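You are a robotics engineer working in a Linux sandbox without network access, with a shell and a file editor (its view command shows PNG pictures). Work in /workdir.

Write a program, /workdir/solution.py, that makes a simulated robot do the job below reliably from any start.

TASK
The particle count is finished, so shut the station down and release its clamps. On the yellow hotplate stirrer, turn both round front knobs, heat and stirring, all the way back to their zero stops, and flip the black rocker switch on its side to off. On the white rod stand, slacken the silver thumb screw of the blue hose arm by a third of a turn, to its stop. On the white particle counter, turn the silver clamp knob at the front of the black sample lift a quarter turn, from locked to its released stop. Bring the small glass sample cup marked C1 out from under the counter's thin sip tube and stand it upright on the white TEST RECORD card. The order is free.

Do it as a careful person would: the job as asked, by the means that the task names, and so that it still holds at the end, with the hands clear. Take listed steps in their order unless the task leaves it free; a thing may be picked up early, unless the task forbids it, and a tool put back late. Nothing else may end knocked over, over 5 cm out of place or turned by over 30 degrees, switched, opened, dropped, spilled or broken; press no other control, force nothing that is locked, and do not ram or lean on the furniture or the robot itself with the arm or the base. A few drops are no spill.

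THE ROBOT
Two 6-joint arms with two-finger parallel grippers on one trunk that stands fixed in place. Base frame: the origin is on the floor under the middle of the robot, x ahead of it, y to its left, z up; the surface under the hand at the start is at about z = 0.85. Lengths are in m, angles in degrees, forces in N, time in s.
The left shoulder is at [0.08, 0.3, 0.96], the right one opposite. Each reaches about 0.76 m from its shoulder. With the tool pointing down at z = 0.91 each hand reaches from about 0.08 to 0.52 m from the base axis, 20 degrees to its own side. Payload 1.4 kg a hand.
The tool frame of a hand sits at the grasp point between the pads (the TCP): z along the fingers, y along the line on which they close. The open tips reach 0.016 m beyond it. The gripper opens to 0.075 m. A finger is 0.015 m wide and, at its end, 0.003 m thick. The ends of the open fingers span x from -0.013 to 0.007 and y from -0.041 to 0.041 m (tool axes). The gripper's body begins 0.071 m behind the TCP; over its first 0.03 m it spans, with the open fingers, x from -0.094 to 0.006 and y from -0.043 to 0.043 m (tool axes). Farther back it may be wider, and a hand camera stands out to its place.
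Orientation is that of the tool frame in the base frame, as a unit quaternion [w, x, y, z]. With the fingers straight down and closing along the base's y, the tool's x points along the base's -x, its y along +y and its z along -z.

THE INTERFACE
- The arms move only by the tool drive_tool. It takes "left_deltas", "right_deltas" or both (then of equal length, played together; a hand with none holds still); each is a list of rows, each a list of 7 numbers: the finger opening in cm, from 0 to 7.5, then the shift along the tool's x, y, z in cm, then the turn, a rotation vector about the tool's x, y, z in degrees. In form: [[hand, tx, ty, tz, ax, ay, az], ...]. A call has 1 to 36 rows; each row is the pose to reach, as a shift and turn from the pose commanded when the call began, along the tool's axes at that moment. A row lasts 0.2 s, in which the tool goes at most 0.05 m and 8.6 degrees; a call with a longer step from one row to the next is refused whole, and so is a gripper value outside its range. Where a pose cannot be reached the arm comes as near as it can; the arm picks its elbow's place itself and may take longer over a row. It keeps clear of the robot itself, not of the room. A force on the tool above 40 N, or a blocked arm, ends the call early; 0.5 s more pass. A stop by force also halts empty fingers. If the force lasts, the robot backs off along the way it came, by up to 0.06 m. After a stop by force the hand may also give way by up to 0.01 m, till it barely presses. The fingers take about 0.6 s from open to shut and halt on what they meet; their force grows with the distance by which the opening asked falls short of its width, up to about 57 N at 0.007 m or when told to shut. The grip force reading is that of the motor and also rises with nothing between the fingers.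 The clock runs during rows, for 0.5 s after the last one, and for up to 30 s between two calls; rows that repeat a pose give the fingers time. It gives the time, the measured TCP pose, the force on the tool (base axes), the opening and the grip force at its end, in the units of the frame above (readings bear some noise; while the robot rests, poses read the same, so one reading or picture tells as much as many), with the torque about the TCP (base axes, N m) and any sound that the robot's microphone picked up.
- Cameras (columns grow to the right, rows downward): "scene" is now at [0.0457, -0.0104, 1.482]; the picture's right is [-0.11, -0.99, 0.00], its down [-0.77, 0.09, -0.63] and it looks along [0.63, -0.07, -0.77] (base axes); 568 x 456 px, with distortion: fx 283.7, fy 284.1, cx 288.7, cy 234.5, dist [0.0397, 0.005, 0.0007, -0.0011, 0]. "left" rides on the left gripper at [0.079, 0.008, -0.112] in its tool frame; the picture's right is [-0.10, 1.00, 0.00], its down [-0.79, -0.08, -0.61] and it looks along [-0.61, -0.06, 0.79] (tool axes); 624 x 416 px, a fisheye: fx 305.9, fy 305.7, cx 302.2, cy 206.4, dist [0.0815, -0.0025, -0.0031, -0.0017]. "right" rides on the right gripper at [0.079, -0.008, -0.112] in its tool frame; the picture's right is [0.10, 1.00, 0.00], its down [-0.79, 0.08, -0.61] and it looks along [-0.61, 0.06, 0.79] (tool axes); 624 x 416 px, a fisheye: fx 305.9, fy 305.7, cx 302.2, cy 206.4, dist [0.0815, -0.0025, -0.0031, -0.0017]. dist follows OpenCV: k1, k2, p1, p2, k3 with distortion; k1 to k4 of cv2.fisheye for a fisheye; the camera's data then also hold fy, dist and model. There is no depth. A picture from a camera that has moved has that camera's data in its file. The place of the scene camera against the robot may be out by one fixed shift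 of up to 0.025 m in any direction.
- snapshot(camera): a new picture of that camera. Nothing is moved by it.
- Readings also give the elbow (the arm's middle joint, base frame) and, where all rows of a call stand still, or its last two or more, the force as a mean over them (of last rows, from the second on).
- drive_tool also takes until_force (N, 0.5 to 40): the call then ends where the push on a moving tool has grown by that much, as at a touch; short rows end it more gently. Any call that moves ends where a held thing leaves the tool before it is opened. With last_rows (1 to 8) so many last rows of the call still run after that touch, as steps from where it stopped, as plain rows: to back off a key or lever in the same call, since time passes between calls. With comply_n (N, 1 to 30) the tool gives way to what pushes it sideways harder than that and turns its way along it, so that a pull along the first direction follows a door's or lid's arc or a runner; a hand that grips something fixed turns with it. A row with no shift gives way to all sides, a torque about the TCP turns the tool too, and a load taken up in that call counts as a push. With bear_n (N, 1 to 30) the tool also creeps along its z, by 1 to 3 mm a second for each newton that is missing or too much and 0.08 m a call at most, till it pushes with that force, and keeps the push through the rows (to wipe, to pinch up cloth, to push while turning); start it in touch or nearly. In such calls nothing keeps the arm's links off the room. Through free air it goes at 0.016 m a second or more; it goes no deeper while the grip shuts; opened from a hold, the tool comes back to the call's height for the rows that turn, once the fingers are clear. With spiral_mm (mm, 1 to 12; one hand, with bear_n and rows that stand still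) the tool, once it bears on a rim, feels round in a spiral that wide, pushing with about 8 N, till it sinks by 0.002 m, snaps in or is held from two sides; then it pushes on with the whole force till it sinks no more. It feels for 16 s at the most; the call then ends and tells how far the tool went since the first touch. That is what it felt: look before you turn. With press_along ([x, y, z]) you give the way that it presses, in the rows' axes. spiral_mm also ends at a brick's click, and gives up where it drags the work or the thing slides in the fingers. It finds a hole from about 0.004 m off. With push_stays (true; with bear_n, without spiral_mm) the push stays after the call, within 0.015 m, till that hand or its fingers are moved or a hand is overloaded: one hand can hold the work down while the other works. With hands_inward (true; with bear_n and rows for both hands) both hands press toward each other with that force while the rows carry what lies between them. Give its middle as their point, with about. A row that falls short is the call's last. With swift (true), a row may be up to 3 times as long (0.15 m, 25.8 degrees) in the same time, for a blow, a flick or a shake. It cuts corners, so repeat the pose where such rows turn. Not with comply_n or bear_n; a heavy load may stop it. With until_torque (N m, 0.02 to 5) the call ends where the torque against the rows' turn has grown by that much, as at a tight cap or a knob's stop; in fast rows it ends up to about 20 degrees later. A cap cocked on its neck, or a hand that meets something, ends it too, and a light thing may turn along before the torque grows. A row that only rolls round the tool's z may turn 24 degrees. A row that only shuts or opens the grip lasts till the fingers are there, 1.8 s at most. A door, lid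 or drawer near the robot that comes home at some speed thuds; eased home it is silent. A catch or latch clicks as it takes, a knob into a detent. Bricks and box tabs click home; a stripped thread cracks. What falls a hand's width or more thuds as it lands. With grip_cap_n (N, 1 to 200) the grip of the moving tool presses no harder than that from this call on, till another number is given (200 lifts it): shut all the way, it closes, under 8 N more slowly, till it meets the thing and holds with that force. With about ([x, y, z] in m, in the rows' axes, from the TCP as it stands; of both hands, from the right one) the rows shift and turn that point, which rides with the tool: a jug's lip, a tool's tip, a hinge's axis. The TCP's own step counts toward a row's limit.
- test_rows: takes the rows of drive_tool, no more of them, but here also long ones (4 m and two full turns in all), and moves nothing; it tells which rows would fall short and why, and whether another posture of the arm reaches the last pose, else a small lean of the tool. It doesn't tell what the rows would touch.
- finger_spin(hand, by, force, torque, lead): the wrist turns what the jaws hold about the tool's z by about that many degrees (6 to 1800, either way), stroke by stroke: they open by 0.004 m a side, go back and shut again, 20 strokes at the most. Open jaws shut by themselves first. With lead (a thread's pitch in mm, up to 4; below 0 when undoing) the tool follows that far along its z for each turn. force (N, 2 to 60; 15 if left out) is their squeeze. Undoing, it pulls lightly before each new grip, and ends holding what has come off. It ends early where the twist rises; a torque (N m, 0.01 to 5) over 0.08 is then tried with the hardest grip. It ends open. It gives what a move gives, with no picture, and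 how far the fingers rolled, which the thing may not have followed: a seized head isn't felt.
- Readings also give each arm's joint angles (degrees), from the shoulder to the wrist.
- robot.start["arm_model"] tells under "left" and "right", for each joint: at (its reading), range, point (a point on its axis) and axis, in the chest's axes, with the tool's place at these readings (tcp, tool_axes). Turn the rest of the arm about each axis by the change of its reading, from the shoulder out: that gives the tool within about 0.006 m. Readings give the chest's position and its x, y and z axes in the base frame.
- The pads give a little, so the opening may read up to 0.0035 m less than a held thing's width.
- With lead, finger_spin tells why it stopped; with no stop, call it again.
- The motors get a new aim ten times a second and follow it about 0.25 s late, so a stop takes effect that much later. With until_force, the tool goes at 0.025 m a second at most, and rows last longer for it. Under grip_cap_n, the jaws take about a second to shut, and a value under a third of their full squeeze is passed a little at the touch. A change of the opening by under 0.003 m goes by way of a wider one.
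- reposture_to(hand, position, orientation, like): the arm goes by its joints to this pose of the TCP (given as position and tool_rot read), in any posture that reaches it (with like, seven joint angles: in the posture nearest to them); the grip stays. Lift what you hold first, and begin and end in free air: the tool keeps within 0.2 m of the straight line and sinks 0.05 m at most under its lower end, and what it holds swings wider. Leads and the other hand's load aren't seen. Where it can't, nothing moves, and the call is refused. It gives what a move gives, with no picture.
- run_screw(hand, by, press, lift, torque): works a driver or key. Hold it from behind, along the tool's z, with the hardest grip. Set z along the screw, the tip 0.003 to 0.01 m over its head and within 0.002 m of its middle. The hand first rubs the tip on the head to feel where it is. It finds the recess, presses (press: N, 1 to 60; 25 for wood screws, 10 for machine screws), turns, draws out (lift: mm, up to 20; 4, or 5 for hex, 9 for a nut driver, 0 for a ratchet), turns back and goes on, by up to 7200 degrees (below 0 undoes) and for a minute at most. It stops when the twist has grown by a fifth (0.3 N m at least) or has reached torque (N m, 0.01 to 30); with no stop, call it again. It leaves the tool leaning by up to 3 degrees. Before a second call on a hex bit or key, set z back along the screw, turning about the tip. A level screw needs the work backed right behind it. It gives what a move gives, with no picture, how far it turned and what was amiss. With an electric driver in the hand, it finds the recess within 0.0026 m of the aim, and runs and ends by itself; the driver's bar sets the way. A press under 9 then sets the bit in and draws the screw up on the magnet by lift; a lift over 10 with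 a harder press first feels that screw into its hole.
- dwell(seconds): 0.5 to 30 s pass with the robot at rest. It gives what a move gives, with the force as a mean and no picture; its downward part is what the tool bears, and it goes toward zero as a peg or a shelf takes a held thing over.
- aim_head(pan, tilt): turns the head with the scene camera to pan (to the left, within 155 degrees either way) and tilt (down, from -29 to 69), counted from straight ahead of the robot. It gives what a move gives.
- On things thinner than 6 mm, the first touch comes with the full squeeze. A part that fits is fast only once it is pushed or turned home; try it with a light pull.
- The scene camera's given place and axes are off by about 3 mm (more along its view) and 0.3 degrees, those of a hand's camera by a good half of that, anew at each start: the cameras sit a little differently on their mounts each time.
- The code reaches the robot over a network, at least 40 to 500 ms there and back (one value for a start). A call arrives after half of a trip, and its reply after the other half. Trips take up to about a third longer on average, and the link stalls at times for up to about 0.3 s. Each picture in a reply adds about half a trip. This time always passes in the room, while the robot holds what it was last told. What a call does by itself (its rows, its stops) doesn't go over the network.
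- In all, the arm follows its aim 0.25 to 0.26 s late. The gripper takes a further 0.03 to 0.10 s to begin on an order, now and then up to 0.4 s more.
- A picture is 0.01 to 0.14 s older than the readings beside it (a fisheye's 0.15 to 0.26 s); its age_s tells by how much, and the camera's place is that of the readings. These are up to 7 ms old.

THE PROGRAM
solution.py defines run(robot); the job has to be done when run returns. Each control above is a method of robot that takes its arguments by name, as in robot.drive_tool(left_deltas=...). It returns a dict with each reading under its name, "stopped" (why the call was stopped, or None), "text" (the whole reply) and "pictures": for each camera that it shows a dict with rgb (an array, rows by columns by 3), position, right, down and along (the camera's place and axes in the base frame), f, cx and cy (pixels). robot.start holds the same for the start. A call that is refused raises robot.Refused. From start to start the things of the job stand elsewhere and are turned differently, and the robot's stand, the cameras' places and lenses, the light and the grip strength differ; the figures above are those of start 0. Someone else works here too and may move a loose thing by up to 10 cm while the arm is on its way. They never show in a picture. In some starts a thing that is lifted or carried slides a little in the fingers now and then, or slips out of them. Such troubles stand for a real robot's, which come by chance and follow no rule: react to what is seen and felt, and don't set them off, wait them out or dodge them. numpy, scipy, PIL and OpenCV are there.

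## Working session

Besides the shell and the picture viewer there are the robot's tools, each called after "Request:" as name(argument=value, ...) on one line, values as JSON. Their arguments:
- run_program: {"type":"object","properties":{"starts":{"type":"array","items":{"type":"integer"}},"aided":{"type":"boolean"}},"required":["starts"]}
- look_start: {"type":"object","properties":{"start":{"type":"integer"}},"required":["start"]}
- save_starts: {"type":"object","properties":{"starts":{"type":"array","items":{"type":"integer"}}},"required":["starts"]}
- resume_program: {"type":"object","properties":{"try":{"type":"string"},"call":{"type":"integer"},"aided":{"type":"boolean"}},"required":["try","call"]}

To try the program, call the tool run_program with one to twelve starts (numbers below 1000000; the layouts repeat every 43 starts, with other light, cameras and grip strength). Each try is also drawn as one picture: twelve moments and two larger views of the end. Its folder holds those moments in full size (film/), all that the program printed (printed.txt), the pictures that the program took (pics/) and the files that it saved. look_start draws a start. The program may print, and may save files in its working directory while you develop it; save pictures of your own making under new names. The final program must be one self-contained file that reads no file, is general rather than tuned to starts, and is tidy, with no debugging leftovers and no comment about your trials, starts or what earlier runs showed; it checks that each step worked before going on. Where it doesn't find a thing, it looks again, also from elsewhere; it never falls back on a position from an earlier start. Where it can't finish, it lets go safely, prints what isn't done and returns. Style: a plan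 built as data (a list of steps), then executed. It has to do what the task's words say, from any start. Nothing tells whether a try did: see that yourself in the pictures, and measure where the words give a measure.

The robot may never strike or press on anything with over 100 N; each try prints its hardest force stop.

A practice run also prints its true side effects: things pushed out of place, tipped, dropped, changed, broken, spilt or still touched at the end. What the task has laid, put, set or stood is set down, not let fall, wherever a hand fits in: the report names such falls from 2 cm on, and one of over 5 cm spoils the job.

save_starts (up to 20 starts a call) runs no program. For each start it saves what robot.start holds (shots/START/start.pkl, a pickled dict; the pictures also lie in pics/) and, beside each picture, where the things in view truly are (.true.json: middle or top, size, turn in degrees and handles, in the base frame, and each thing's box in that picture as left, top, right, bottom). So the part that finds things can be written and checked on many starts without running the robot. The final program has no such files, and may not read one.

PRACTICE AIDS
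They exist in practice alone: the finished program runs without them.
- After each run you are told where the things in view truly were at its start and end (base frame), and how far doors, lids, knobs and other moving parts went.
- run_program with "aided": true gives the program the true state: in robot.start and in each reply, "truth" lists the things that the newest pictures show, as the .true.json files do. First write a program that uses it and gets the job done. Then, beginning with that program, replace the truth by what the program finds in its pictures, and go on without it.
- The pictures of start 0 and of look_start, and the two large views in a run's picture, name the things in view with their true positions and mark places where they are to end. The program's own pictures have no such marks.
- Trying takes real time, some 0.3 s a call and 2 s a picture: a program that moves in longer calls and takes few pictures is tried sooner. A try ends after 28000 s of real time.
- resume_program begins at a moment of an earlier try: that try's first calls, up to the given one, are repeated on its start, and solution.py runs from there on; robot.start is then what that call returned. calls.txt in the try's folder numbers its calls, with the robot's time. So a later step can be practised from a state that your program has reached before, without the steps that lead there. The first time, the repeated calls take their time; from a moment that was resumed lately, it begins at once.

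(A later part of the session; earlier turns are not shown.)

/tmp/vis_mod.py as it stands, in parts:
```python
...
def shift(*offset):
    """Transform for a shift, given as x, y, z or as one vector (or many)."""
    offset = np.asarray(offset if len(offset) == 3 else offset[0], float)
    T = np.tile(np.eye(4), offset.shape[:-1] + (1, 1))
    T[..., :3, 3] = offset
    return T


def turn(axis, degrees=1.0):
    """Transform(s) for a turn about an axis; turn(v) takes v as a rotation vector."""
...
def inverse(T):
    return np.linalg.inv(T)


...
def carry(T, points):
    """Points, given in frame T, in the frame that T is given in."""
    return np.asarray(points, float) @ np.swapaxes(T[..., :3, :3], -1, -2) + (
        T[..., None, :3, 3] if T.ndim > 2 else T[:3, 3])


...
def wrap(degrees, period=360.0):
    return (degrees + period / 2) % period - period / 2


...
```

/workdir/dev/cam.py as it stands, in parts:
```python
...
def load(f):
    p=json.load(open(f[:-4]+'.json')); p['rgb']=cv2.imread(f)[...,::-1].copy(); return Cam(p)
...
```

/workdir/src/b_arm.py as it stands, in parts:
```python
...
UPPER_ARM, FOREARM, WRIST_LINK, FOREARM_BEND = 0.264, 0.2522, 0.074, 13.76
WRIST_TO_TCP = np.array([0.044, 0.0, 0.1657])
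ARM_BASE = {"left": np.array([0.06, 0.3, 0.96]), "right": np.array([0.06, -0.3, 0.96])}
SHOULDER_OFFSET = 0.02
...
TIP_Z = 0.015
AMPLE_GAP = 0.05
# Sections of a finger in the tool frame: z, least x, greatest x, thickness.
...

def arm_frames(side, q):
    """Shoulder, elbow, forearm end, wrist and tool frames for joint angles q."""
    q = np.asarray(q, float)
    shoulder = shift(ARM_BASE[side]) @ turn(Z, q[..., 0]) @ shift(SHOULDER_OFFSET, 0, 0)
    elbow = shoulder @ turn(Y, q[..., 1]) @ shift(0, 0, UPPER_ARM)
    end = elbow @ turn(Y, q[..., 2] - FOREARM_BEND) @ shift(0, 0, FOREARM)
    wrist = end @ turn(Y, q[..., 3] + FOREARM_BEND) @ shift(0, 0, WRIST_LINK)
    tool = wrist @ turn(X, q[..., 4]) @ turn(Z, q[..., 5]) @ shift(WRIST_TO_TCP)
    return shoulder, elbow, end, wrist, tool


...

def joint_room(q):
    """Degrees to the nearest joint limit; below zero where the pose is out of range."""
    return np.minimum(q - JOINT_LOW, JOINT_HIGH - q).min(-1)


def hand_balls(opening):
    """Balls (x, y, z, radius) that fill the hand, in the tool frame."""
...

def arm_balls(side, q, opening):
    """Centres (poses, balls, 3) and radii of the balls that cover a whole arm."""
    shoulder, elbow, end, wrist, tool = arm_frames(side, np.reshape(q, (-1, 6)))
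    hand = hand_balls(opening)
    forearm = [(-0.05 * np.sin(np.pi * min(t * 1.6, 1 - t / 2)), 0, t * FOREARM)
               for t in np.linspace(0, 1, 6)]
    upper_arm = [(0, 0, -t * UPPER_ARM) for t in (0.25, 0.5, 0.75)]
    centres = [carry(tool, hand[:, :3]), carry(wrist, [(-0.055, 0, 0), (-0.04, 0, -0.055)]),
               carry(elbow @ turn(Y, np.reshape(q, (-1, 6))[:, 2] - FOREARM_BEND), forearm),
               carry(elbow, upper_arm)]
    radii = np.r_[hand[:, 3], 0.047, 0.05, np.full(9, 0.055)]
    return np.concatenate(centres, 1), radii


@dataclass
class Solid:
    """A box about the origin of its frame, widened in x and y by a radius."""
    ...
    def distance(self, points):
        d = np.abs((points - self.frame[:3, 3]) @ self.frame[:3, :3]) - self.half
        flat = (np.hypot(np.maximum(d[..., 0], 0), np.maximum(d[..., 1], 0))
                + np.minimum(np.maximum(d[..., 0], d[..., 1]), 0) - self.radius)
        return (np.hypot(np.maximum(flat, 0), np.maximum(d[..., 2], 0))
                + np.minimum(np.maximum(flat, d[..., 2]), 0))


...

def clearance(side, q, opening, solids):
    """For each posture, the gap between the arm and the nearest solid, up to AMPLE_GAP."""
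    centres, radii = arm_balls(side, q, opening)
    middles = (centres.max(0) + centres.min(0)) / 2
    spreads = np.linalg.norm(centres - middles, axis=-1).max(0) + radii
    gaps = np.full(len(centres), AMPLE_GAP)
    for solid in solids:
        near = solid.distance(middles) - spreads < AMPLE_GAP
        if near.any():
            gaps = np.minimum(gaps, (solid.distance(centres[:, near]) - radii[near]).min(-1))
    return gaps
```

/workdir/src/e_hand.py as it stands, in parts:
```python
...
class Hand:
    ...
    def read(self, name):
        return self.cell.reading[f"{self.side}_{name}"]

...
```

```bash
cd /workdir && cat dev/v.py dev/ds.py dev/pba.py dev/m_ct.py dev/f9.py dev/f10.py dev/plantest.py dev/summ.py; ls runs runs/009_start1 runs/009_start1/pics | head -100
```

```text
import sys,os,time,types,json,pickle,glob
sys.path.insert(0,'/workdir/dev')
src=''.join(open('/workdir/src/'+f).read() for f in sorted(os.listdir('/workdir/src')) if f[0] in 'abcd' and f.endswith('.py'))
open('/tmp/vis_mod.py','w').write(src); sys.path.insert(0,'/tmp')
from vis_mod import *
from ds import items
np.set_printoptions(precision=4,suppress=True,linewidth=190)
class H:
    def __init__(s,r,side):
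        w,x,y,z=r[side+'_tool_rot']; s.pose=shift(r[side+'_position'])@turn(Rotation.from_quat([x,y,z,w]).as_rotvec(degrees=True)); s.opening=r[side+'_opening']; s.side=side
def data(f):
    p=json.load(open(f[:-4]+'.json')); p['rgb']=cv2.imread(f)[...,::-1].copy(); return p
def pic(it):
    h=H(it['e']['reading'],it['camera']) if it['camera']!='scene' else None
    P=Picture(data(it['file']),h); P.hand=h; P.file=it['file']; return P
def find(run,name):
    return [it for it in items('runs/'+run) if name in it['file']][0]
def draw(P,edges,pose,k=2,box=None,label='',gamma=0.8,mask=True,size=None):
    px,left,off,st,w=P.match(edges,pose,2.0) if edges is not None else (np.zeros((0,2)),)*5
    if box is None: box=(0,0,*P.size)
    elif isinstance(box,(int,float)):
        c=P.project(carry(pose,[P.pivot]))[0]; box=(int(c[0]-box),int(c[1]-box),int(c[0]+box),int(c[1]+box))
    u0,v0,u1,v1=box
    if size: k=size/(u1-u0)
    M=np.array([[k,0,-k*u0+(k-1)/2],[0,k,-k*v0+(k-1)/2]],float)
    im=(255*(P.rgb[...,::-1]/255.)**gamma).astype(np.uint8)
    if mask:
        b=cv2.morphologyEx(P.free,cv2.MORPH_GRADIENT,np.ones((2,2),np.uint8))>0; im[b]=(255,0,255)
    im=cv2.warpAffine(im,M,(int(round((u1-u0)*k)),int(round((v1-v0)*k))),flags=cv2.INTER_CUBIC)
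    for p,o,s,ww in zip(px,off,st,w):
        if ww>0:
            good=s*np.exp(-.5*o*o)>0.4
            cv2.circle(im,tuple(int(a) for a in np.round((M[:,:2]@p+M[:,2])*4)),5 if k>1.2 else 3,(0,200,0) if good else (0,0,255),-1,cv2.LINE_AA,2)
    cv2.putText(im,label,(3,12),0,0.42,(255,255,255),3); cv2.putText(im,label,(3,12),0,0.42,(200,0,0),1)
    return im
def tile(ims,cols,out='view/a.png'):
    h=max(i.shape[0] for i in ims);w=max(i.shape[1] for i in ims); rows=(len(ims)+cols-1)//cols
    M=np.zeros((rows*h,cols*w,3),np.uint8)
    for k,i in enumerate(ims): M[k//cols*h:k//cols*h+i.shape[0],k%cols*w:k%cols*w+i.shape[1]]=i
    cv2.imwrite(out,M)
def plan(P,T,xs,ys,px=0.00025,g=0.01,gamma=0.7):
    "orthographic picture of the plane z=0 of T: x to the right, y up"
    x,y=np.meshgrid(np.arange(xs[0],xs[1],px),np.arange(ys[1],ys[0],-px))
    uv=P.project(carry(T,np.stack([x,y,0*x],-1))).astype(np.float32)
    im=cv2.remap((255*(P.rgb[...,::-1]/255.)**gamma).astype(np.uint8),uv[...,0],uv[...,1],cv2.INTER_CUBIC)
    if g:
        for gx in np.arange(np.ceil(xs[0]/g),xs[1]/g)*g:
            i=int(round((gx-xs[0])/px)); cv2.putText(im,'%d'%round(gx*1000),(i-9,10),0,0.33,(0,0,255),1)
            for gy in np.arange(np.ceil(ys[0]/g),ys[1]/g)*g:
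                j=int(round((ys[1]-gy)/px)); cv2.drawMarker(im,(i,j),(255,0,0),cv2.MARKER_CROSS,4,1)
        for gy in np.arange(np.ceil(ys[0]/g),ys[1]/g)*g:
            j=int(round((ys[1]-gy)/px)); cv2.putText(im,'%d'%round(gy*1000),(0,j+4),0,0.33,(0,0,255),1)
    return im
import sys,glob,pickle,json,os
sys.path.insert(0,'/workdir/dev')
import numpy as np, cv2
def items(run):
    "snapshots of a run with the locate calls that followed"
    L=pickle.load(open(run+'/log.pkl','rb'))
    fs=sorted(f for f in glob.glob(run+'/pics/*.png') if not os.path.basename(f).startswith('000'))
    out=[];k=0
    for e in L:
        if e['kind']=='snapshot':
            out.append(dict(file=fs[k],e=e,loc=[],camera=e['kw']['camera'])); k+=1
        elif e['kind']=='locate' and out: out[-1]['loc'].append(e)
    return out
if __name__=='__main__':
    for r in sys.argv[1:]:
        for it in items(r):
            print(it['file'],it['e']['n'],it['camera'],it['e']['where'][-4:],[(l['name'],l['search']) for l in it['loc']])
from v import *
RUNS=['008_start0','009_start1','009_start10','009_start29','009_start34']
def views(name,sel=lambda it,l:True,runs=RUNS):
    out=[]
    for r in runs:
        for it in items('runs/'+r):
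            for l in it['loc']:
                if l['name']==name and it['camera']!='scene' and sel(it,l): out.append((it,l))
    return out
def pba(fn,p,sig,V,rounds=6,reach=(4,3,3,2,2,2)):
    "V: list of dict(P,pose,pivot,true[,extra]); fn(p,view)"
    names=[k for k in p if sig.get(k,2)>0]; p=dict(p); p0=dict(p); m=len(names)
    sp=np.r_[[0.001]*3,[1.0]*3]; nud=np.diag(sp*0.05)
    for r in range(rounds):
        Hs=np.diag([1/sig.get(k,2)**2 for k in names]); gs=-Hs@np.array([p[k]-p0[k] for k in names]); keep=[]; tot=0; wt=0
        for v in V:
            P=v['P']; E=fn(p,v); R=reach[min(r,len(reach)-1)]
            px,left,off,st,w=P.match(E,v['pose'],R)
            Jp=((P.through_lens(P.trace(E,moved(v['pose'][None],v['pivot'],nud))[0])-px)*left).sum(-1)/0.05
            Jm=[]
            for k in names:
                E2=fn({**p,k:p[k]+0.002},v)
                Jm.append(((P.through_lens(P.trace(E2,v['pose'])[0])-px)*left).sum(-1)/0.002 if len(E2)==len(E) else 0*off)
            Jm=np.clip(np.array(Jm),-30,30)
            t=w*st/(1+(off/(0.4*R))**2)**2*0.5
            d=np.r_[1000*(carry(v['pose'],v['pivot'])-carry(v['true'],v['pivot'])),rotvec(v['pose']@inverse(v['true']))]
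            pr=np.diag(1/np.r_[[10.]*3,[4.]*3]**2)
            A=(Jp*t)@Jp.T+pr; B=(Jp*t)@Jm.T; a=(Jp*t)@off-pr@d
            Ai=np.linalg.inv(A); Hs+=(Jm*t)@Jm.T-B.T@Ai@B; gs+=(Jm*t)@off-B.T@Ai@a; keep.append((Ai,B,a))
            s,ww=agreement(P,E,v['pose']); v['share']=s/max(ww,1); tot+=s; wt+=ww
        dm=np.linalg.solve(Hs,gs)
        for k,x in zip(names,dm): p[k]+=x
        for v,(Ai,B,a) in zip(V,keep): v['pose']=moved(v['pose'],v['pivot'],Ai@(a-B@dm)*sp)
        print(r,'share %.3f'%(tot/wt),flush=True)
    sd=np.sqrt(np.diag(np.linalg.inv(Hs)))
    print(', '.join('%s=%.1f(%.1f)'%(k,p[k],s) for k,s in zip(names,sd)))
    return p
def dev(v): return np.r_[1000*(carry(v['pose'],v['pivot'])-carry(v['true'],v['pivot'])),rotvec(v['pose']@inverse(v['true']))].round(1)
from pba import *
def star(g,turned):
    a=np.radians(np.linspace(0,360,121))
    face = shift(g.sx/1000, 0, 0.052) @ turn(Y, -90) @ turn(Z, turned - 90+g.sp)
    return edge(ring((g.sr + g.sa * np.cos(5 * a)+g.sb*np.cos(10*a))/1000), sign=0, step=0.002, frame=face)
def cup(g,T):
    k=lambda x:x/1000
    return np.r_[rod(ring(k(g.ur), k(g.uz)), k(g.uw), sign=1,frame=T),
                 rod(ring(k(g.vr), k(g.vz)), k(g.vw), sign=1,frame=T),
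                 rod(mm((0, 0, 4), (0, 0, 33)), k(g.wr), step=0.003,frame=T)]
def fn(p,v=None):
    g=types.SimpleNamespace(**p); k=lambda x:x/1000
    r=k(g.pr)
    outline = np.concatenate([ring(r, k(g.pz), s, s + 90)[::10] + (x, y, 0) for x, y, s in
                              ((k(g.p1)-r, k(g.py)-r, 0), (k(g.p0)+r, k(g.py)-r, 90))])
    return np.r_[
        edge(np.r_[[(k(g.p1), 0.03, k(g.pz))], outline[:14]], sign=-1,facing=[Z]),
        edge(np.r_[outline[13:],[(k(g.p0), 0.03, k(g.pz))]]+[0,0,k(g.pb-g.pz)], sign=-1,facing=[-X]),
        rod(mm((g.cx, g.ry, 36), (g.cx, g.ry, 68)), k(g.cr), sign=-1, step=0.004),
        edge(ring(k(g.cr2),k(g.cz),250,110),sign=-1,step=0.003,facing=[-X],frame=shift(k(g.cx),k(g.ry),0)),
        rod(mm((g.rx, g.ry, 78), (g.rx, g.ry, 270)), k(g.rr), step=0.01),
        edge(mm((g.hx, 190, g.hz), (g.hx, -35, g.hz)), sign=1,step=0.012),
        edge(mm((g.hx, g.hy, 285), (g.hx, g.hy, 440)), step=0.012),
        rod(mm((g.tx, g.ty, 69), (g.tx2, g.ty2, 115)), k(g.tr), sign=1, step=0.006),
        edge(rectangle((k(g.l0),k(g.l1)),(k(g.ly0),k(g.ly1))),WARMTH,1,frame=shift(k(g.hx),0,0)@turn(Y,-90)),
        star(g,v['turned'] if v else 0),cup(g,v['cup']) if v and v.get('cup') is not None else np.zeros(0,EDGE)]
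p=dict(ur=27.8,uz=35.5,uw=0.8,vr=27,vz=2,vw=1,wr=28.2,sx=-51,sp=0,sr=18.2,sa=2.8,sb=0,pr=15,pz=24,p0=-48,p1=36,py=155,pb=17,cx=0,rx=0,ry=0,cr=18,cr2=18,cz=70,rr=13.5,hx=-15,hy=-39,hz=282,tx=-5,ty=99,tx2=-5,ty2=99,tr=1.2,l0=282,l1=302,ly0=-33,ly1=20)
piv=np.array([-0.044,0,0.052])
def turned(it):
    for t in it['e']['out'].get('truth') or []:
        if t['name']=='lift clamp knob': return t['now']
from pba import *
from scipy.optimize import least_squares
poses={}
for n,k,piv in (('hp','hotplate',[0.02,0,0.05]),('st','stand',[-0.015,0,SCREW_Z]),('ct','counter',[-0.044,0,0.052])):
    for f,T in pickle.load(open(f'dev/{n}.pkl','rb'))[1]: poses[f]=(k,T,np.array(piv))
for r in RUNS:
    tr={};D={'left':[],'right':[]}
    for it in items('runs/'+r):
        for l in it['loc']: tr[l['name']]=l['true']
        if it['file'] in poses and not any(x in it['file'] for x in ('10/pics/095','10/pics/101')):
            k,T,piv=poses[it['file']]; h=H(it['e']['reading'],it['camera'])
            if 'switch_off' in it['e']['where'][-3]: piv=SWITCH_BUTTON
            D[h.side].append((it['file'][-13:],k,T,tr[k],piv,h.pose,solve_joints(h.side,h.pose)))
    for side,L in D.items():
        if len(L)<5: continue
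        def res(x):
            o=[]
            for f,k,T,true,piv,R,q in L:
                A=arm_frames(side,q)[-1]@inverse(shift(x[6:9]/1000)@arm_frames(side,q+x[:6])[-1]@shift(x[9:12]/1000))@true
                o.append(np.r_[1000*(carry(T,piv)-carry(A,piv)),rotvec(T@inverse(A))])
            return np.array(o)
        s=least_squares(lambda x:np.r_[(res(x)/[2,2,2,.6,.6,.6]).ravel(),x[:6]/2.5,x[6:9]/3,x[9:]/1.5],np.zeros(12),loss='soft_l1')
        print(r,side,len(L),'dq',s.x[:6].round(1),'base',s.x[6:9].round(1),'tool',s.x[9:].round(1),'rms',np.sqrt((res(s.x)**2).mean(0)).round(1),'raw',np.sqrt((res(0*s.x)**2).mean(0)).round(1))
        if (r,side) in (('008_start0','left'),('009_start1','right')):
            for l,e in zip(L,res(s.x)): print('   ',l[0],l[1][:5],l[-1].round(0),e.round(1))
from pba import *
from scipy.optimize import least_squares
poses={}
for n,k,piv in (('hp','hotplate',[0.02,0,0.05]),('st','stand',[-0.015,0,SCREW_Z]),('ct','counter',[-0.044,0,0.052])):
    for f,T in pickle.load(open(f'dev/{n}.pkl','rb'))[1]: poses[f]=(k,T,np.array(piv))
for r in RUNS:
    tr={};D={'left':[],'right':[]}
    for it in items('runs/'+r):
        for l in it['loc']: tr[l['name']]=l['true']
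        if it['file'] in poses and not any(x in it['file'] for x in ('10/pics/095','10/pics/101')):
            k,T,piv=poses[it['file']]; h=H(it['e']['reading'],it['camera'])
            if 'switch_off' in it['e']['where'][-3]: piv=SWITCH_BUTTON
            D[h.side].append((it['file'][-13:],k,T,tr[k],piv,h.pose,solve_joints(h.side,h.pose)))
    for side,L in D.items():
        if len(L)<5: continue
        def res(x):
            o=[]
            for f,k,T,true,piv,R,q in L:
                J=turn(Z,q[0])[:3,:3]
                A=arm_frames(side,q)[-1]@inverse(shift(x[6:9]/1000+J@x[15:18]/1000)@arm_frames(side,q+x[:6])[-1]@shift(x[9:12]/1000)@turn(x[12:15]))@true
                o.append(np.r_[1000*(carry(T,piv)-carry(A,piv)),rotvec(T@inverse(A))])
            return np.array(o)
        for name,sg in dict(tool=np.r_[[2.5]*6,[.01]*3,[5]*3,[3]*3,[.01]*3],rad=np.r_[[2.5]*6,[.01]*3,[1.5]*3,[.01]*3,[8]*3],all=np.r_[[2.5]*6,[5]*3,[3]*3,[3]*3,[5]*3]).items():
            s=least_squares(lambda x:np.r_[(res(x*sg)/[2,2,2,.6,.6,.6]).ravel(),x],np.zeros(18),loss='soft_l1'); x=s.x*sg
            print(r[4:],side[0],name,'c%.0f'%s.cost,'dq',x[:6].round(1),'b',x[6:9].round(0),'t',x[9:12].round(0),x[12:15].round(1),'rad',x[15:].round(0),'rms',np.sqrt((res(x)**2).mean(0)).round(1))
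import sys,time,glob; sys.path.insert(0,'dev')
for f in ['a_geom','b_arm','c_things','e_hand','f_plans']: exec(open(f'src/{f}.py').read())
from summ import truth
np.set_printoptions(precision=3,suppress=True,linewidth=170)
def places(s):
    T=truth(s); a=T['arm thumb screw']['axis']; yaw=np.degrees(np.arctan2(-a[1],-a[0])); St=on_bench(*T['arm thumb screw']['pivot'][:2],yaw)
    P={'stand':St,'hotplate':St@shift(-0.117,0.157,0)@turn(Z,2.7),'counter':St@shift(-0.085,-0.386,0)}
    if 'sample cup' in T: c=T['sample cup']['centre']; P['cup']=shift(c[0],c[1],0.874)
    if 'test record card' in T: c=T['test record card']; P['card']=on_bench(*c['centre'][:2],c['yaw'])
    return P
class C:
    def solids(self,side,places={},without=()):
        P={**self.place,**places}
        return [BENCH,TRUNK]+[s.placed(T) for n,T in P.items() for s in SOLIDS[n] if s.name not in without]
def desc(g):
    z=g[:3,2]; return 'lean %.0f roll %.0f short %.1f'%(np.degrees(np.arccos(z[2])),np.degrees(np.arctan2(-g[0,1],g[1,1])),1000*np.linalg.norm(g[:3,3]))
if __name__=='__main__':
  seen=set()
  for s in range(43):
    c=C(); c.place=P=places(s); key=tuple(P['stand'][:2,3])
    if 'd' in sys.argv[1] and key not in seen:
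        seen.add(key); print('==',s,np.array(key))
        for d,w in[(HEAT_KNOB,135),(STIR_KNOB,150),(THUMB_SCREW,60),(CLAMP_KNOB,105)]:
            t=time.time()
            try: k=plan_stroke(c,d,P[d.device],w); print('  ',d.name,k.side,k.degrees,desc(k.grasp),'%.1fs'%(time.time()-t))
            except Trouble as e: print('  ',e)
        k=plan_stroke(c,THUMB_SCREW,shift(0,0,-0.068)@P['stand'],85); print('   low',k.side,k.degrees,desc(k.grasp))
        sd,T=plan_press(c,P['hotplate']); print('   press',sd,np.degrees(np.arcsin(-T[2,2])).round(),np.degrees(np.arctan2(T[1,2],T[0,2])).round())
    if 'c' in sys.argv[1]:
        t=time.time(); out=''
        for i in range(3):
            try: h=plan_haul(c,P['counter'],P['cup']); gap=rate_entry(h.side,(shift(P['cup'][:3,3]-P['counter'][:3,3])@P['counter']@h.grasp)[None],h.opening,c.solids(h.side,without=['cup']))[1][0]
            except Trouble as e: out+=str(e); break
            g=h.grasp; e=h.way[-1]@g
            out+=' | %s pitch %.0f yaw %.0f short %.0f -> yaw %.0f card %s'%(h.side,np.degrees(np.arcsin(-g[2,2])),np.degrees(np.arctan2(g[1,2],g[0,2])),1000*np.hypot(*g[:2,3]),np.degrees(np.arctan2(e[1,2],e[0,2])),h.on_card)
            out+=' op %.0f gap %.1f'%(h.opening*1000,gap*1000); P['cup']=h.way[-1]
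            if h.on_card: break
        print(s,out,'%.1fs'%(time.time()-t))
import json,pickle,glob,sys
import numpy as np
def truth(s):
    T={}
    for c in ['scene','left','right']:
        for t in json.load(open(f'shots/{s}/pics/000_{c}.true.json'))['things']:
            T.setdefault(t['name'],t)
    return T
if __name__=='__main__':
  for s in list(range(33,45))+[51,72]:
    d=pickle.load(open(f'shots/{s}/start.pkl','rb'))
    T=truth(s)
    a=T['arm thumb screw']['axis']; yaw=np.degrees(np.arctan2(-a[1],-a[0]))
    o=np.array(T['arm thumb screw']['pivot'][:2]); c,sn=np.cos(np.radians(yaw)),np.sin(np.radians(yaw))
    R=np.array([[c,-sn],[sn,c]])
    f=lambda n:(np.round(R.T@(np.array(T[n]['centre'][:2])-o),3) if n in T else None)
    print(s,'yaw %.0f'%yaw,o,'heat',f('heat knob'),T['heat knob']['now'],T['stirring knob']['now'],'cup',f('sample cup'),'card',f('test record card'),T.get('test record card',{}).get('yaw'),'lift',f('sample lift'),np.round(d['left_position'],2),np.round(d['right_position'],2))
runs:
003_start4
005_start4
006_start4
007_start4
008_start0
009_start1
009_start10
009_start29
009_start34

runs/009_start1:
calls.txt
film
film.png
log.pkl
pics
printed.txt
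solution.py

runs/009_start1/pics:
000_left.json
000_left.png
000_right.json
000_right.png
000_scene.json
000_scene.png
007_scene.json
007_scene.png
010_right.json
010_right.png
014_right.json
014_right.png
017_right.json
017_right.png
042_right.json
042_right.png
046_right.json
046_right.png
049_right.json
049_right.png
073_right.json
073_right.png
077_right.json
077_right.png
084_right.json
084_right.png
094_right.json
094_right.png
097_right.json
097_right.png
101_right.json
101_right.png
114_right.json
114_right.png
117_right.json
117_right.png
120_right.json
120_right.png
124_right.json
124_right.png
127_right.json
127_right.png
140_right.json
140_right.png
143_right.json
143_right.png
146_right.json
146_right.png
161_scene.json
161_scene.png
```

View /workdir/start0/pics/000_scene.png

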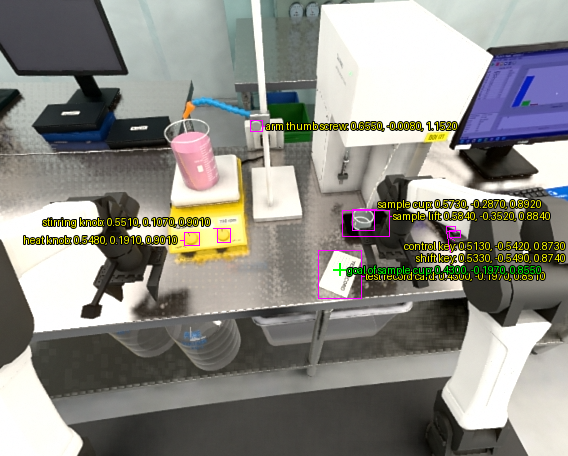

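```bash
cd /workdir && python -c "
import cv2,glob,numpy as np
fs=[sorted(glob.glob('runs/%s/pics/*scene.png'%r))[1] for r in ['008_start0','009_start1','009_start10','009_start29','009_start34']]
fs.append(sorted(glob.glob('runs/009_start29/pics/*scene.png'))[-1])
ims=[cv2.imread(f) for f in fs]
print(fs,[i.shape for i in ims])
h=max(i.shape[0] for i in ims);w=max(i.shape[1] for i in ims)
M=np.zeros((2*h,3*w,3),np.uint8)
for k,i in enumerate(ims): M[k//3*h:k//3*h+i.shape[0],k%3*w:k%3*w+i.shape[1]]=i
cv2.imwrite('view/a.png',M)
"; cat runs/009_start1/pics/007_scene.json; cat shots/0/pics/000_scene.true.json | head -c 2500
```

```text
['runs/008_start0/pics/007_scene.png', 'runs/009_start1/pics/007_scene.png', 'runs/009_start10/pics/007_scene.png', 'runs/009_start29/pics/008_scene.png', 'runs/009_start34/pics/007_scene.png', 'runs/009_start29/pics/299_scene.png'] [(456, 568, 3), (456, 568, 3), (456, 568, 3), (456, 568, 3), (456, 568, 3), (456, 568, 3)]
{"position": [0.0232, -0.0747, 1.496], "right": [-0.7335, -0.6797, 0.0], "down": [-0.458, 0.4943, -0.7388], "along": [0.5022, -0.542, -0.6739], "f": 236.8, "cx": 288.7, "cy": 234.5, "fy": 237.1, "dist": [0.0397, 0.005, 0.0007, -0.0011, 0], "model": "radial", "age_s": 0.022}{"time_s": 0.0, "things": [{"name": "heat knob", "centre": [0.548, 0.191, 0.901], "handles": [[0.547, 0.191, 0.902]], "moves": "turns", "axis": [0.46, 0.02, -0.89], "pivot": [0.551, 0.192, 0.893], "now": 120.0, "shut_open": [0.0, 270.0], "box": [184, 232, 199, 245]}, {"name": "stirring knob", "centre": [0.551, 0.107, 0.901], "handles": [[0.551, 0.107, 0.902]], "moves": "turns", "axis": [0.46, 0.02, -0.89], "pivot": [0.555, 0.108, 0.893], "now": 135.0, "shut_open": [0.0, 270.0], "box": [217, 228, 230, 242]}, {"name": "arm thumb screw", "centre": [0.655, -0.008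, 1.152], "handles": [[0.654, -0.008, 1.152]], "moves": "turns", "axis": [-1.0, 0.0, 0.0], "pivot": [0.67, -0.008, 1.152], "now": 0.0, "shut_open": [0.0, 120.0], "box": [250, 120, 262, 131]}, {"name": "sample cup", "centre": [0.573, -0.287, 0.892], "size": [0.057, 0.056, 0.036], "yaw": -170.0, "tilt": 0, "foot_top_z": [0.874, 0.91], "box": [352, 209, 374, 230]}, {"name": "test record card", "centre": [0.43, -0.197, 0.851], "size": [0.127, 0.076, 0.002], "yaw": 148.0, "tilt": 0, "foot_top_z": [0.85, 0.852], "box": [318, 250, 361, 298]}, {"name": "sample lift", "centre": [0.584, -0.352, 0.884], "handles": [[0.593, -0.394, 0.908]], "moves": "slides", "axis": [0.0, 0.0, 1.0], "now": -0.0, "shut_open": [0.0, 0.035], "box": [342, 210, 389, 236]}, {"name": "control key", "centre": [0.513, -0.542, 0.873], "handles": [[0.513, -0.542, 0.875]], "moves": "slides", "axis": [0.1, 0.01, -0.99], "now": -0.0, "shut_open": [0.0, 0.003], "box": [449, 230, 460, 237]}, {"name": "shift key", "centre": [0.533, -0.549, 0.874], "handles": [[0.533, -0.549, 0.877]], "moves": "slides", "axis": [0.1, 0.01, -0.99], "now": -0.0, "shut_open": [0.0, 0.003], "box": [446, 226, 455, 231]}, {"name": "caps lock key", "centre": [0.551, -0.541, 0.876], "handles": [[0.551, -0.541, 0.879]], "moves": "slides", "axis": [0.1, 0.01, -0.99], "now": -0.0, "shut_open": [0.0, 0.003]}, {"name": "function key", "centre": [0.516, -0.563, 0.873], "handles": [[0.515, -0.563, 0.875]], "moves": "slides", "axis": [0.1, 0.01, -0.99], "now": -0.0, "shut_open": [0.0, 0.003]}, {"name": "tab key", "centre": [0.57, -0.537, 0.878], "handles": [[0.569, -0.537, 0.881]], "moves": "slides", "axis": [0.1, 0.01, -0.99], "now": -0.0, "shut_open": [0.0, 0.003]}, {"name": "grave key", "centre": [0.588, -0.53, 0.88], "handles": [[0.587, -0.53,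 0.883]], "moves": "slides", "axis": [0.1, 0.01, -0.99], "now": -0.0, "shut_open": [0.0, 0.003]}, {"name": "system key", "centre": [0.5
```

View /workdir/view/a.png

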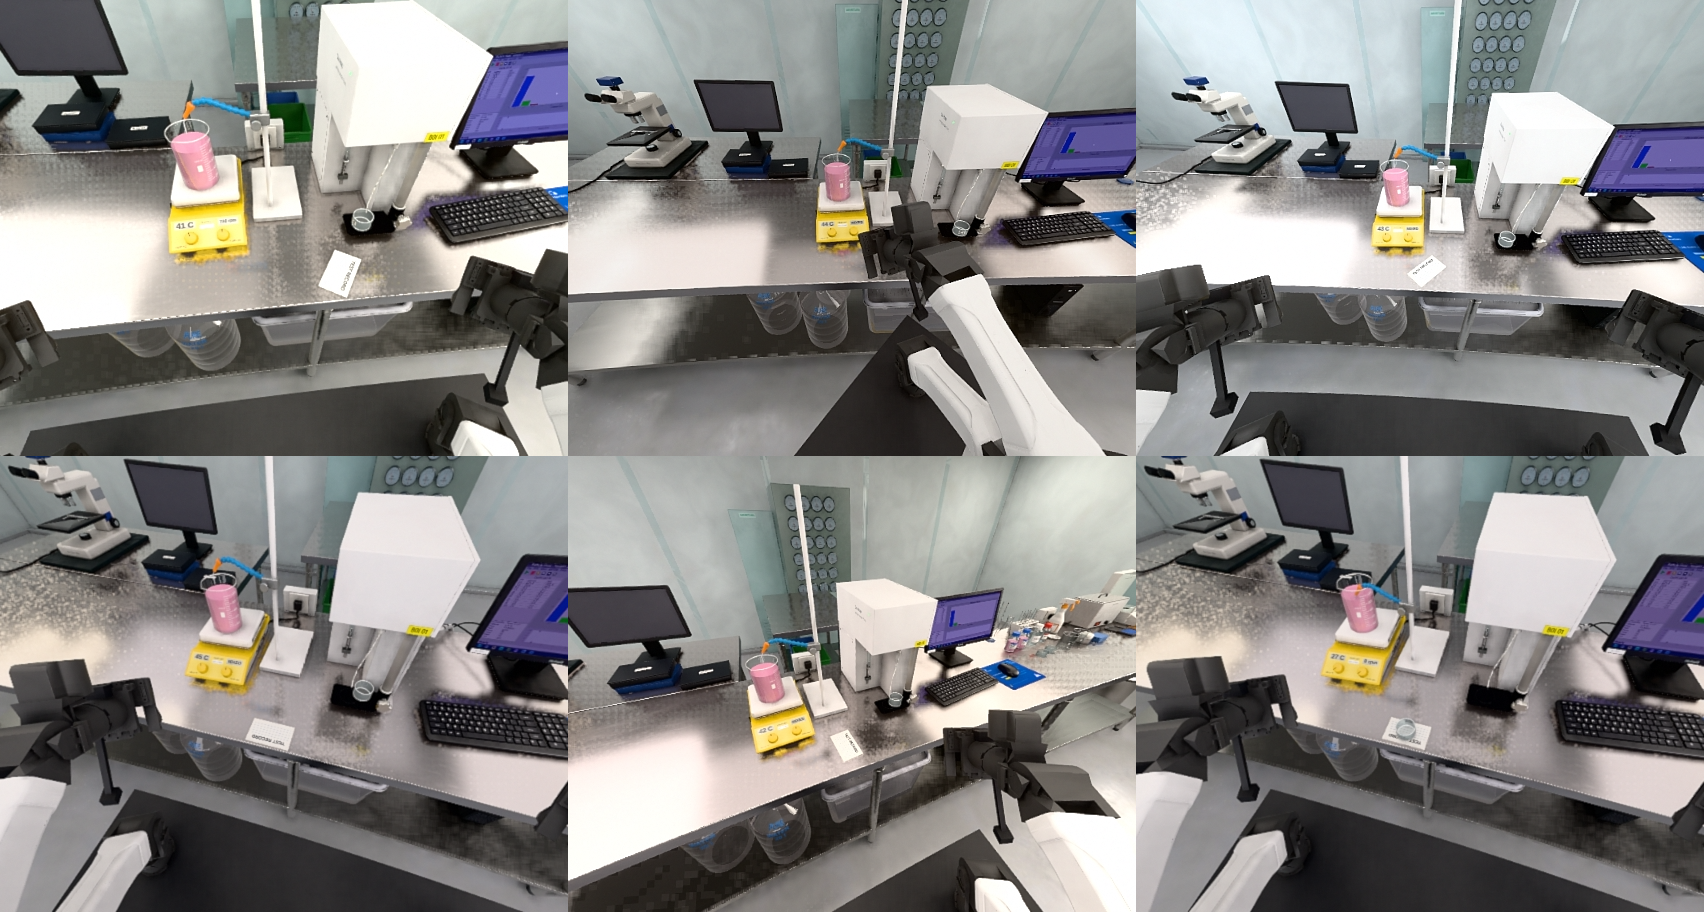

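```bash
cd /workdir && cp -r src /tmp/src_old && mkdir -p dev/old && cp src/*.py dev/old/ && python - <<'E'
import pickle,numpy as np
for s in (0,1,5,10,22,34,51):
    d=pickle.load(open(f'shots/{s}/start.pkl','rb'))
    print(s,d['chest position'],d['head pan, tilt'],d['left_position'],d['right_position'],d['left_joint angles'],d['right_joint angles'])
print(list(d.keys()))
E
python - <<'E'
import re
s=open('/workdir/src/b_arm.py').read()
a=s.index('def arm_frames'); b=s.index('def joint_room'); c=s.index('def arm_balls'); d=s.index('@dataclass\nclass Solid'); e=s.index('def clearance')
head=s[:a].replace('AMPLE_GAP = 0.05','AMPLE_GAP = 0.07')
arm='''class Arm:
    """The geometry of one arm.

    `errors` tells how the real arm differs from what its motors report: shift and
    tilt of its base, an offset for each joint, and shift and tilt of the hand.
    """

    def __init__(self, side, errors=np.zeros(18)):
        self.base = shift(ARM_BASE[side] + errors[:3]) @ turn(errors[3:6])
        self.offsets = np.array(errors[6:12])
        self.tip = shift(WRIST_TO_TCP + errors[12:15]) @ turn(errors[15:])

    def frames(self, q):
        """Frames of the upper arm's end, the forearm, the wrist and the tool for joint angles q."""
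        q = np.asarray(q, float) + self.offsets
        shoulder = self.base @ turn(Z, q[..., 0]) @ shift(SHOULDER_OFFSET, 0, 0)
        elbow = shoulder @ turn(Y, q[..., 1]) @ shift(0, 0, UPPER_ARM)
        forearm = elbow @ turn(Y, q[..., 2] - FOREARM_BEND)
        wrist = forearm @ shift(0, 0, FOREARM) @ turn(Y, q[..., 3] + FOREARM_BEND) @ shift(0, 0, WRIST_LINK)
        return elbow, forearm, wrist, wrist @ turn(X, q[..., 4]) @ turn(Z, q[..., 5]) @ self.tip

    def tool(self, q):
        return self.frames(q)[-1]

    def joints(self, T):
        """Elbow-up joint angles for tool poses; a pose out of reach gets a straight elbow."""
        T = inverse(self.base) @ np.asarray(T) @ inverse(self.tip)
        wrist = T[..., :3, 3]
        yaw = np.degrees(np.arctan2(wrist[..., 1], wrist[..., 0]))
        local = turn(Z, -yaw) @ T
        sway = np.degrees(np.arcsin(np.clip(-local[..., 1, 2], -1, 1)))
        pitch = wrap(np.degrees(np.arctan2(local[..., 0, 2], local[..., 2, 2])) - 120) + 120
        roll = np.degrees(np.arctan2(local[..., 1, 0], local[..., 1, 1]))
        out = (np.hypot(wrist[..., 0], wrist[..., 1]) - SHOULDER_OFFSET
               - WRIST_LINK * np.sin(np.radians(pitch)))
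        up = wrist[..., 2] - WRIST_LINK * np.cos(np.radians(pitch))
        cosine = (out ** 2 + up ** 2 - UPPER_ARM ** 2 - FOREARM ** 2) / (2 * UPPER_ARM * FOREARM)
        bend = np.arccos(np.clip(cosine, -1, 1))
        shoulder = np.degrees(np.arctan2(out, up) - np.arctan2(
            FOREARM * np.sin(bend), UPPER_ARM + FOREARM * np.cos(bend)))
        elbow = np.degrees(bend) + FOREARM_BEND
        return np.stack([yaw, shoulder, elbow, pitch - shoulder - elbow, sway, roll], -1) - self.offsets

    def balls(self, q, opening):
        """Centres (postures, balls, 3) and radii of the balls that cover the whole arm."""
        elbow, forearm, wrist, tool = self.frames(np.reshape(q, (-1, 6)))
        hand = hand_balls(opening)
        centres = [carry(tool, hand[:, :3]), carry(wrist, [(-0.055, 0, 0), (-0.04, 0, -0.055)]),
                   carry(forearm, [(-0.05 * np.sin(np.pi * min(t * 1.6, 1 - t / 2)), 0, t * FOREARM)
                                   for t in np.linspace(0, 1, 6)]),
                   carry(elbow, [(0, 0, -t * UPPER_ARM) for t in (0.25, 0.5, 0.75)])]
        return np.concatenate(centres, 1), np.r_[hand[:, 3], 0.047, 0.05, np.full(9, 0.055)]

    def clearance(self, q, opening, solids):
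        """For each posture, the gap between the arm and the nearest solid, up to AMPLE_GAP."""
        centres, radii = self.balls(q, opening)
        middles = (centres.max(0) + centres.min(0)) / 2
        spreads = np.linalg.norm(centres - middles, axis=-1).max(0) + radii
        gaps = np.full(len(centres), AMPLE_GAP)
        for solid in solids:
            near = solid.distance(middles) - spreads < AMPLE_GAP
            if near.any():
                gaps = np.minimum(gaps, (solid.distance(centres[:, near]) - radii[near]).min(-1))
        return gaps


'''
open('/workdir/src/b_arm.py','w').write(head+arm+s[b:c]+s[d:e])
E
cat src/b_arm.py | tail -50
```

```text
0 [-0.0001, 0.0002, 0.96] [-6.5, 50.6] [0.394, 0.2987, 0.8871] [0.3956, -0.3028, 0.8845] [0.5, 26.7, 0.0, 93.0, 61.1, 90.4, -0.2] [-0.3, 26.8, 0.0, 93.3, 60.2, 90.3, -0.2]
1 [-0.0, -0.0001, 0.96] [-47.2, 42.4] [0.397, 0.2981, 0.8855] [0.188, -0.6277, 0.8825] [0.2, 26.7, 0.0, 93.2, 60.1, 89.6, -0.3] [-62.0, 24.6, 0.0, 97.1, 58.2, 90.7, -61.8]
5 [-0.0, -0.0001, 0.9599] [4.4, 36.1] [0.398, 0.2996, 0.8867] [0.3974, -0.2996, 0.8845] [0.3, 26.6, 0.0, 93.0, 60.1, 90.4, -0.3] [0.3, 26.7, 0.0, 93.4, 59.8, 90.4, -0.2]
10 [-0.0, 0.0001, 0.9601] [2.7, 44.4] [0.3971, 0.2988, 0.8842] [0.3979, -0.3007, 0.8847] [0.3, 26.8, 0.0, 93.4, 59.8, 90.1, -0.3] [0.1, 26.8, 0.0, 93.2, 59.8, 90.4, -0.3]
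22 [0.0, 0.0001, 0.96] [-1.5, 35.0] [0.3936, 0.3007, 0.8892] [0.3943, -0.3027, 0.8846] [0.1, 26.6, 0.0, 92.6, 61.7, 90.4, -0.2] [-0.3, 26.8, 0.0, 93.3, 60.5, 90.2, -0.3]
34 [-0.0002, -0.0002, 0.96] [-22.3, 37.7] [0.3976, 0.3007, 0.8857] [0.3975, -0.2979, 0.8845] [-0.3, 26.6, 0.0, 93.2, 60.0, 89.6, -0.4] [0.3, 26.8, 0.0, 93.2, 59.9, 89.7, -0.3]
51 [-0.0, -0.0, 0.9601] [-22.7, 44.1] [0.3974, 0.3026, 0.8849] [0.3937, -0.3022, 0.8844] [-0.2, 26.7, 0.0, 93.3, 59.9, 90.3, -0.3] [-0.2, 26.8, 0.0, 93.5, 60.5, 90.3, -0.2]
['stopped', 'text', 'time', 'left_position', 'left_tool_rot', 'left_wrist_force', 'left_ft_torque', 'left_opening', 'left_grasp_force', 'left_joint angles', 'left_elbow', 'right_position', 'right_tool_rot', 'right_wrist_force', 'right_ft_torque', 'right_opening', 'right_grasp_force', 'right_joint angles', 'right_elbow', 'chest position', 'chest axes', 'head pan, tilt', 'pictures', 'arm_model']
            if near.any():
                gaps = np.minimum(gaps, (solid.distance(centres[:, near]) - radii[near]).min(-1))
        return gaps


def joint_room(q):
    """Degrees to the nearest joint limit; below zero where the pose is out of range."""
    return np.minimum(q - JOINT_LOW, JOINT_HIGH - q).min(-1)


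def hand_balls(opening):
    """Balls (x, y, z, radius) that fill the hand, in the tool frame."""
    balls = [(x, sign * (opening / 2 + thickness / 2), z, thickness / 2)
             for z, back, front, thickness in FINGER for sign in (-1, 1)
             for x in np.linspace(back + thickness / 2, front - thickness / 2, 3)]
    balls += [(x, y, -0.08, 0.015) for x in (-0.081, -0.044, -0.007) for y in (-0.03, 0, 0.03)]
    balls += [(-0.044, 0, z, 0.036) for z in (-0.11, -0.14, -0.17)]
    balls += [(-0.082, 0, -0.11, 0.018), (0.01, 0, -0.12, 0.012), (0.045, 0, -0.12, 0.012),
              (0.087, 0, -0.122, 0.021)]
    return np.array(balls)


@dataclass
class Solid:
    """A box about the origin of its frame, widened in x and y by a radius."""
    name: str
    frame: np.ndarray
    half: np.ndarray
    radius: float = 0.0

    def placed(self, T):
        return Solid(self.name, T @ self.frame, self.half, self.radius)

    def distance(self, points):
        d = np.abs((points - self.frame[:3, 3]) @ self.frame[:3, :3]) - self.half
        flat = (np.hypot(np.maximum(d[..., 0], 0), np.maximum(d[..., 1], 0))
                + np.minimum(np.maximum(d[..., 0], d[..., 1]), 0) - self.radius)
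        return (np.hypot(np.maximum(flat, 0), np.maximum(d[..., 2], 0))
                + np.minimum(np.maximum(flat, d[..., 2]), 0))


def box(name, xs, ys, zs, radius=0.0, frame=np.eye(4)):
    low, high = np.array([xs, ys, zs], float).T
    return Solid(name, frame @ shift((low + high) / 2), (high - low) / 2, radius)


def post(name, x, y, zs, radius, frame=np.eye(4)):
    return box(name, (x, x), (y, y), zs, radius, frame)
```

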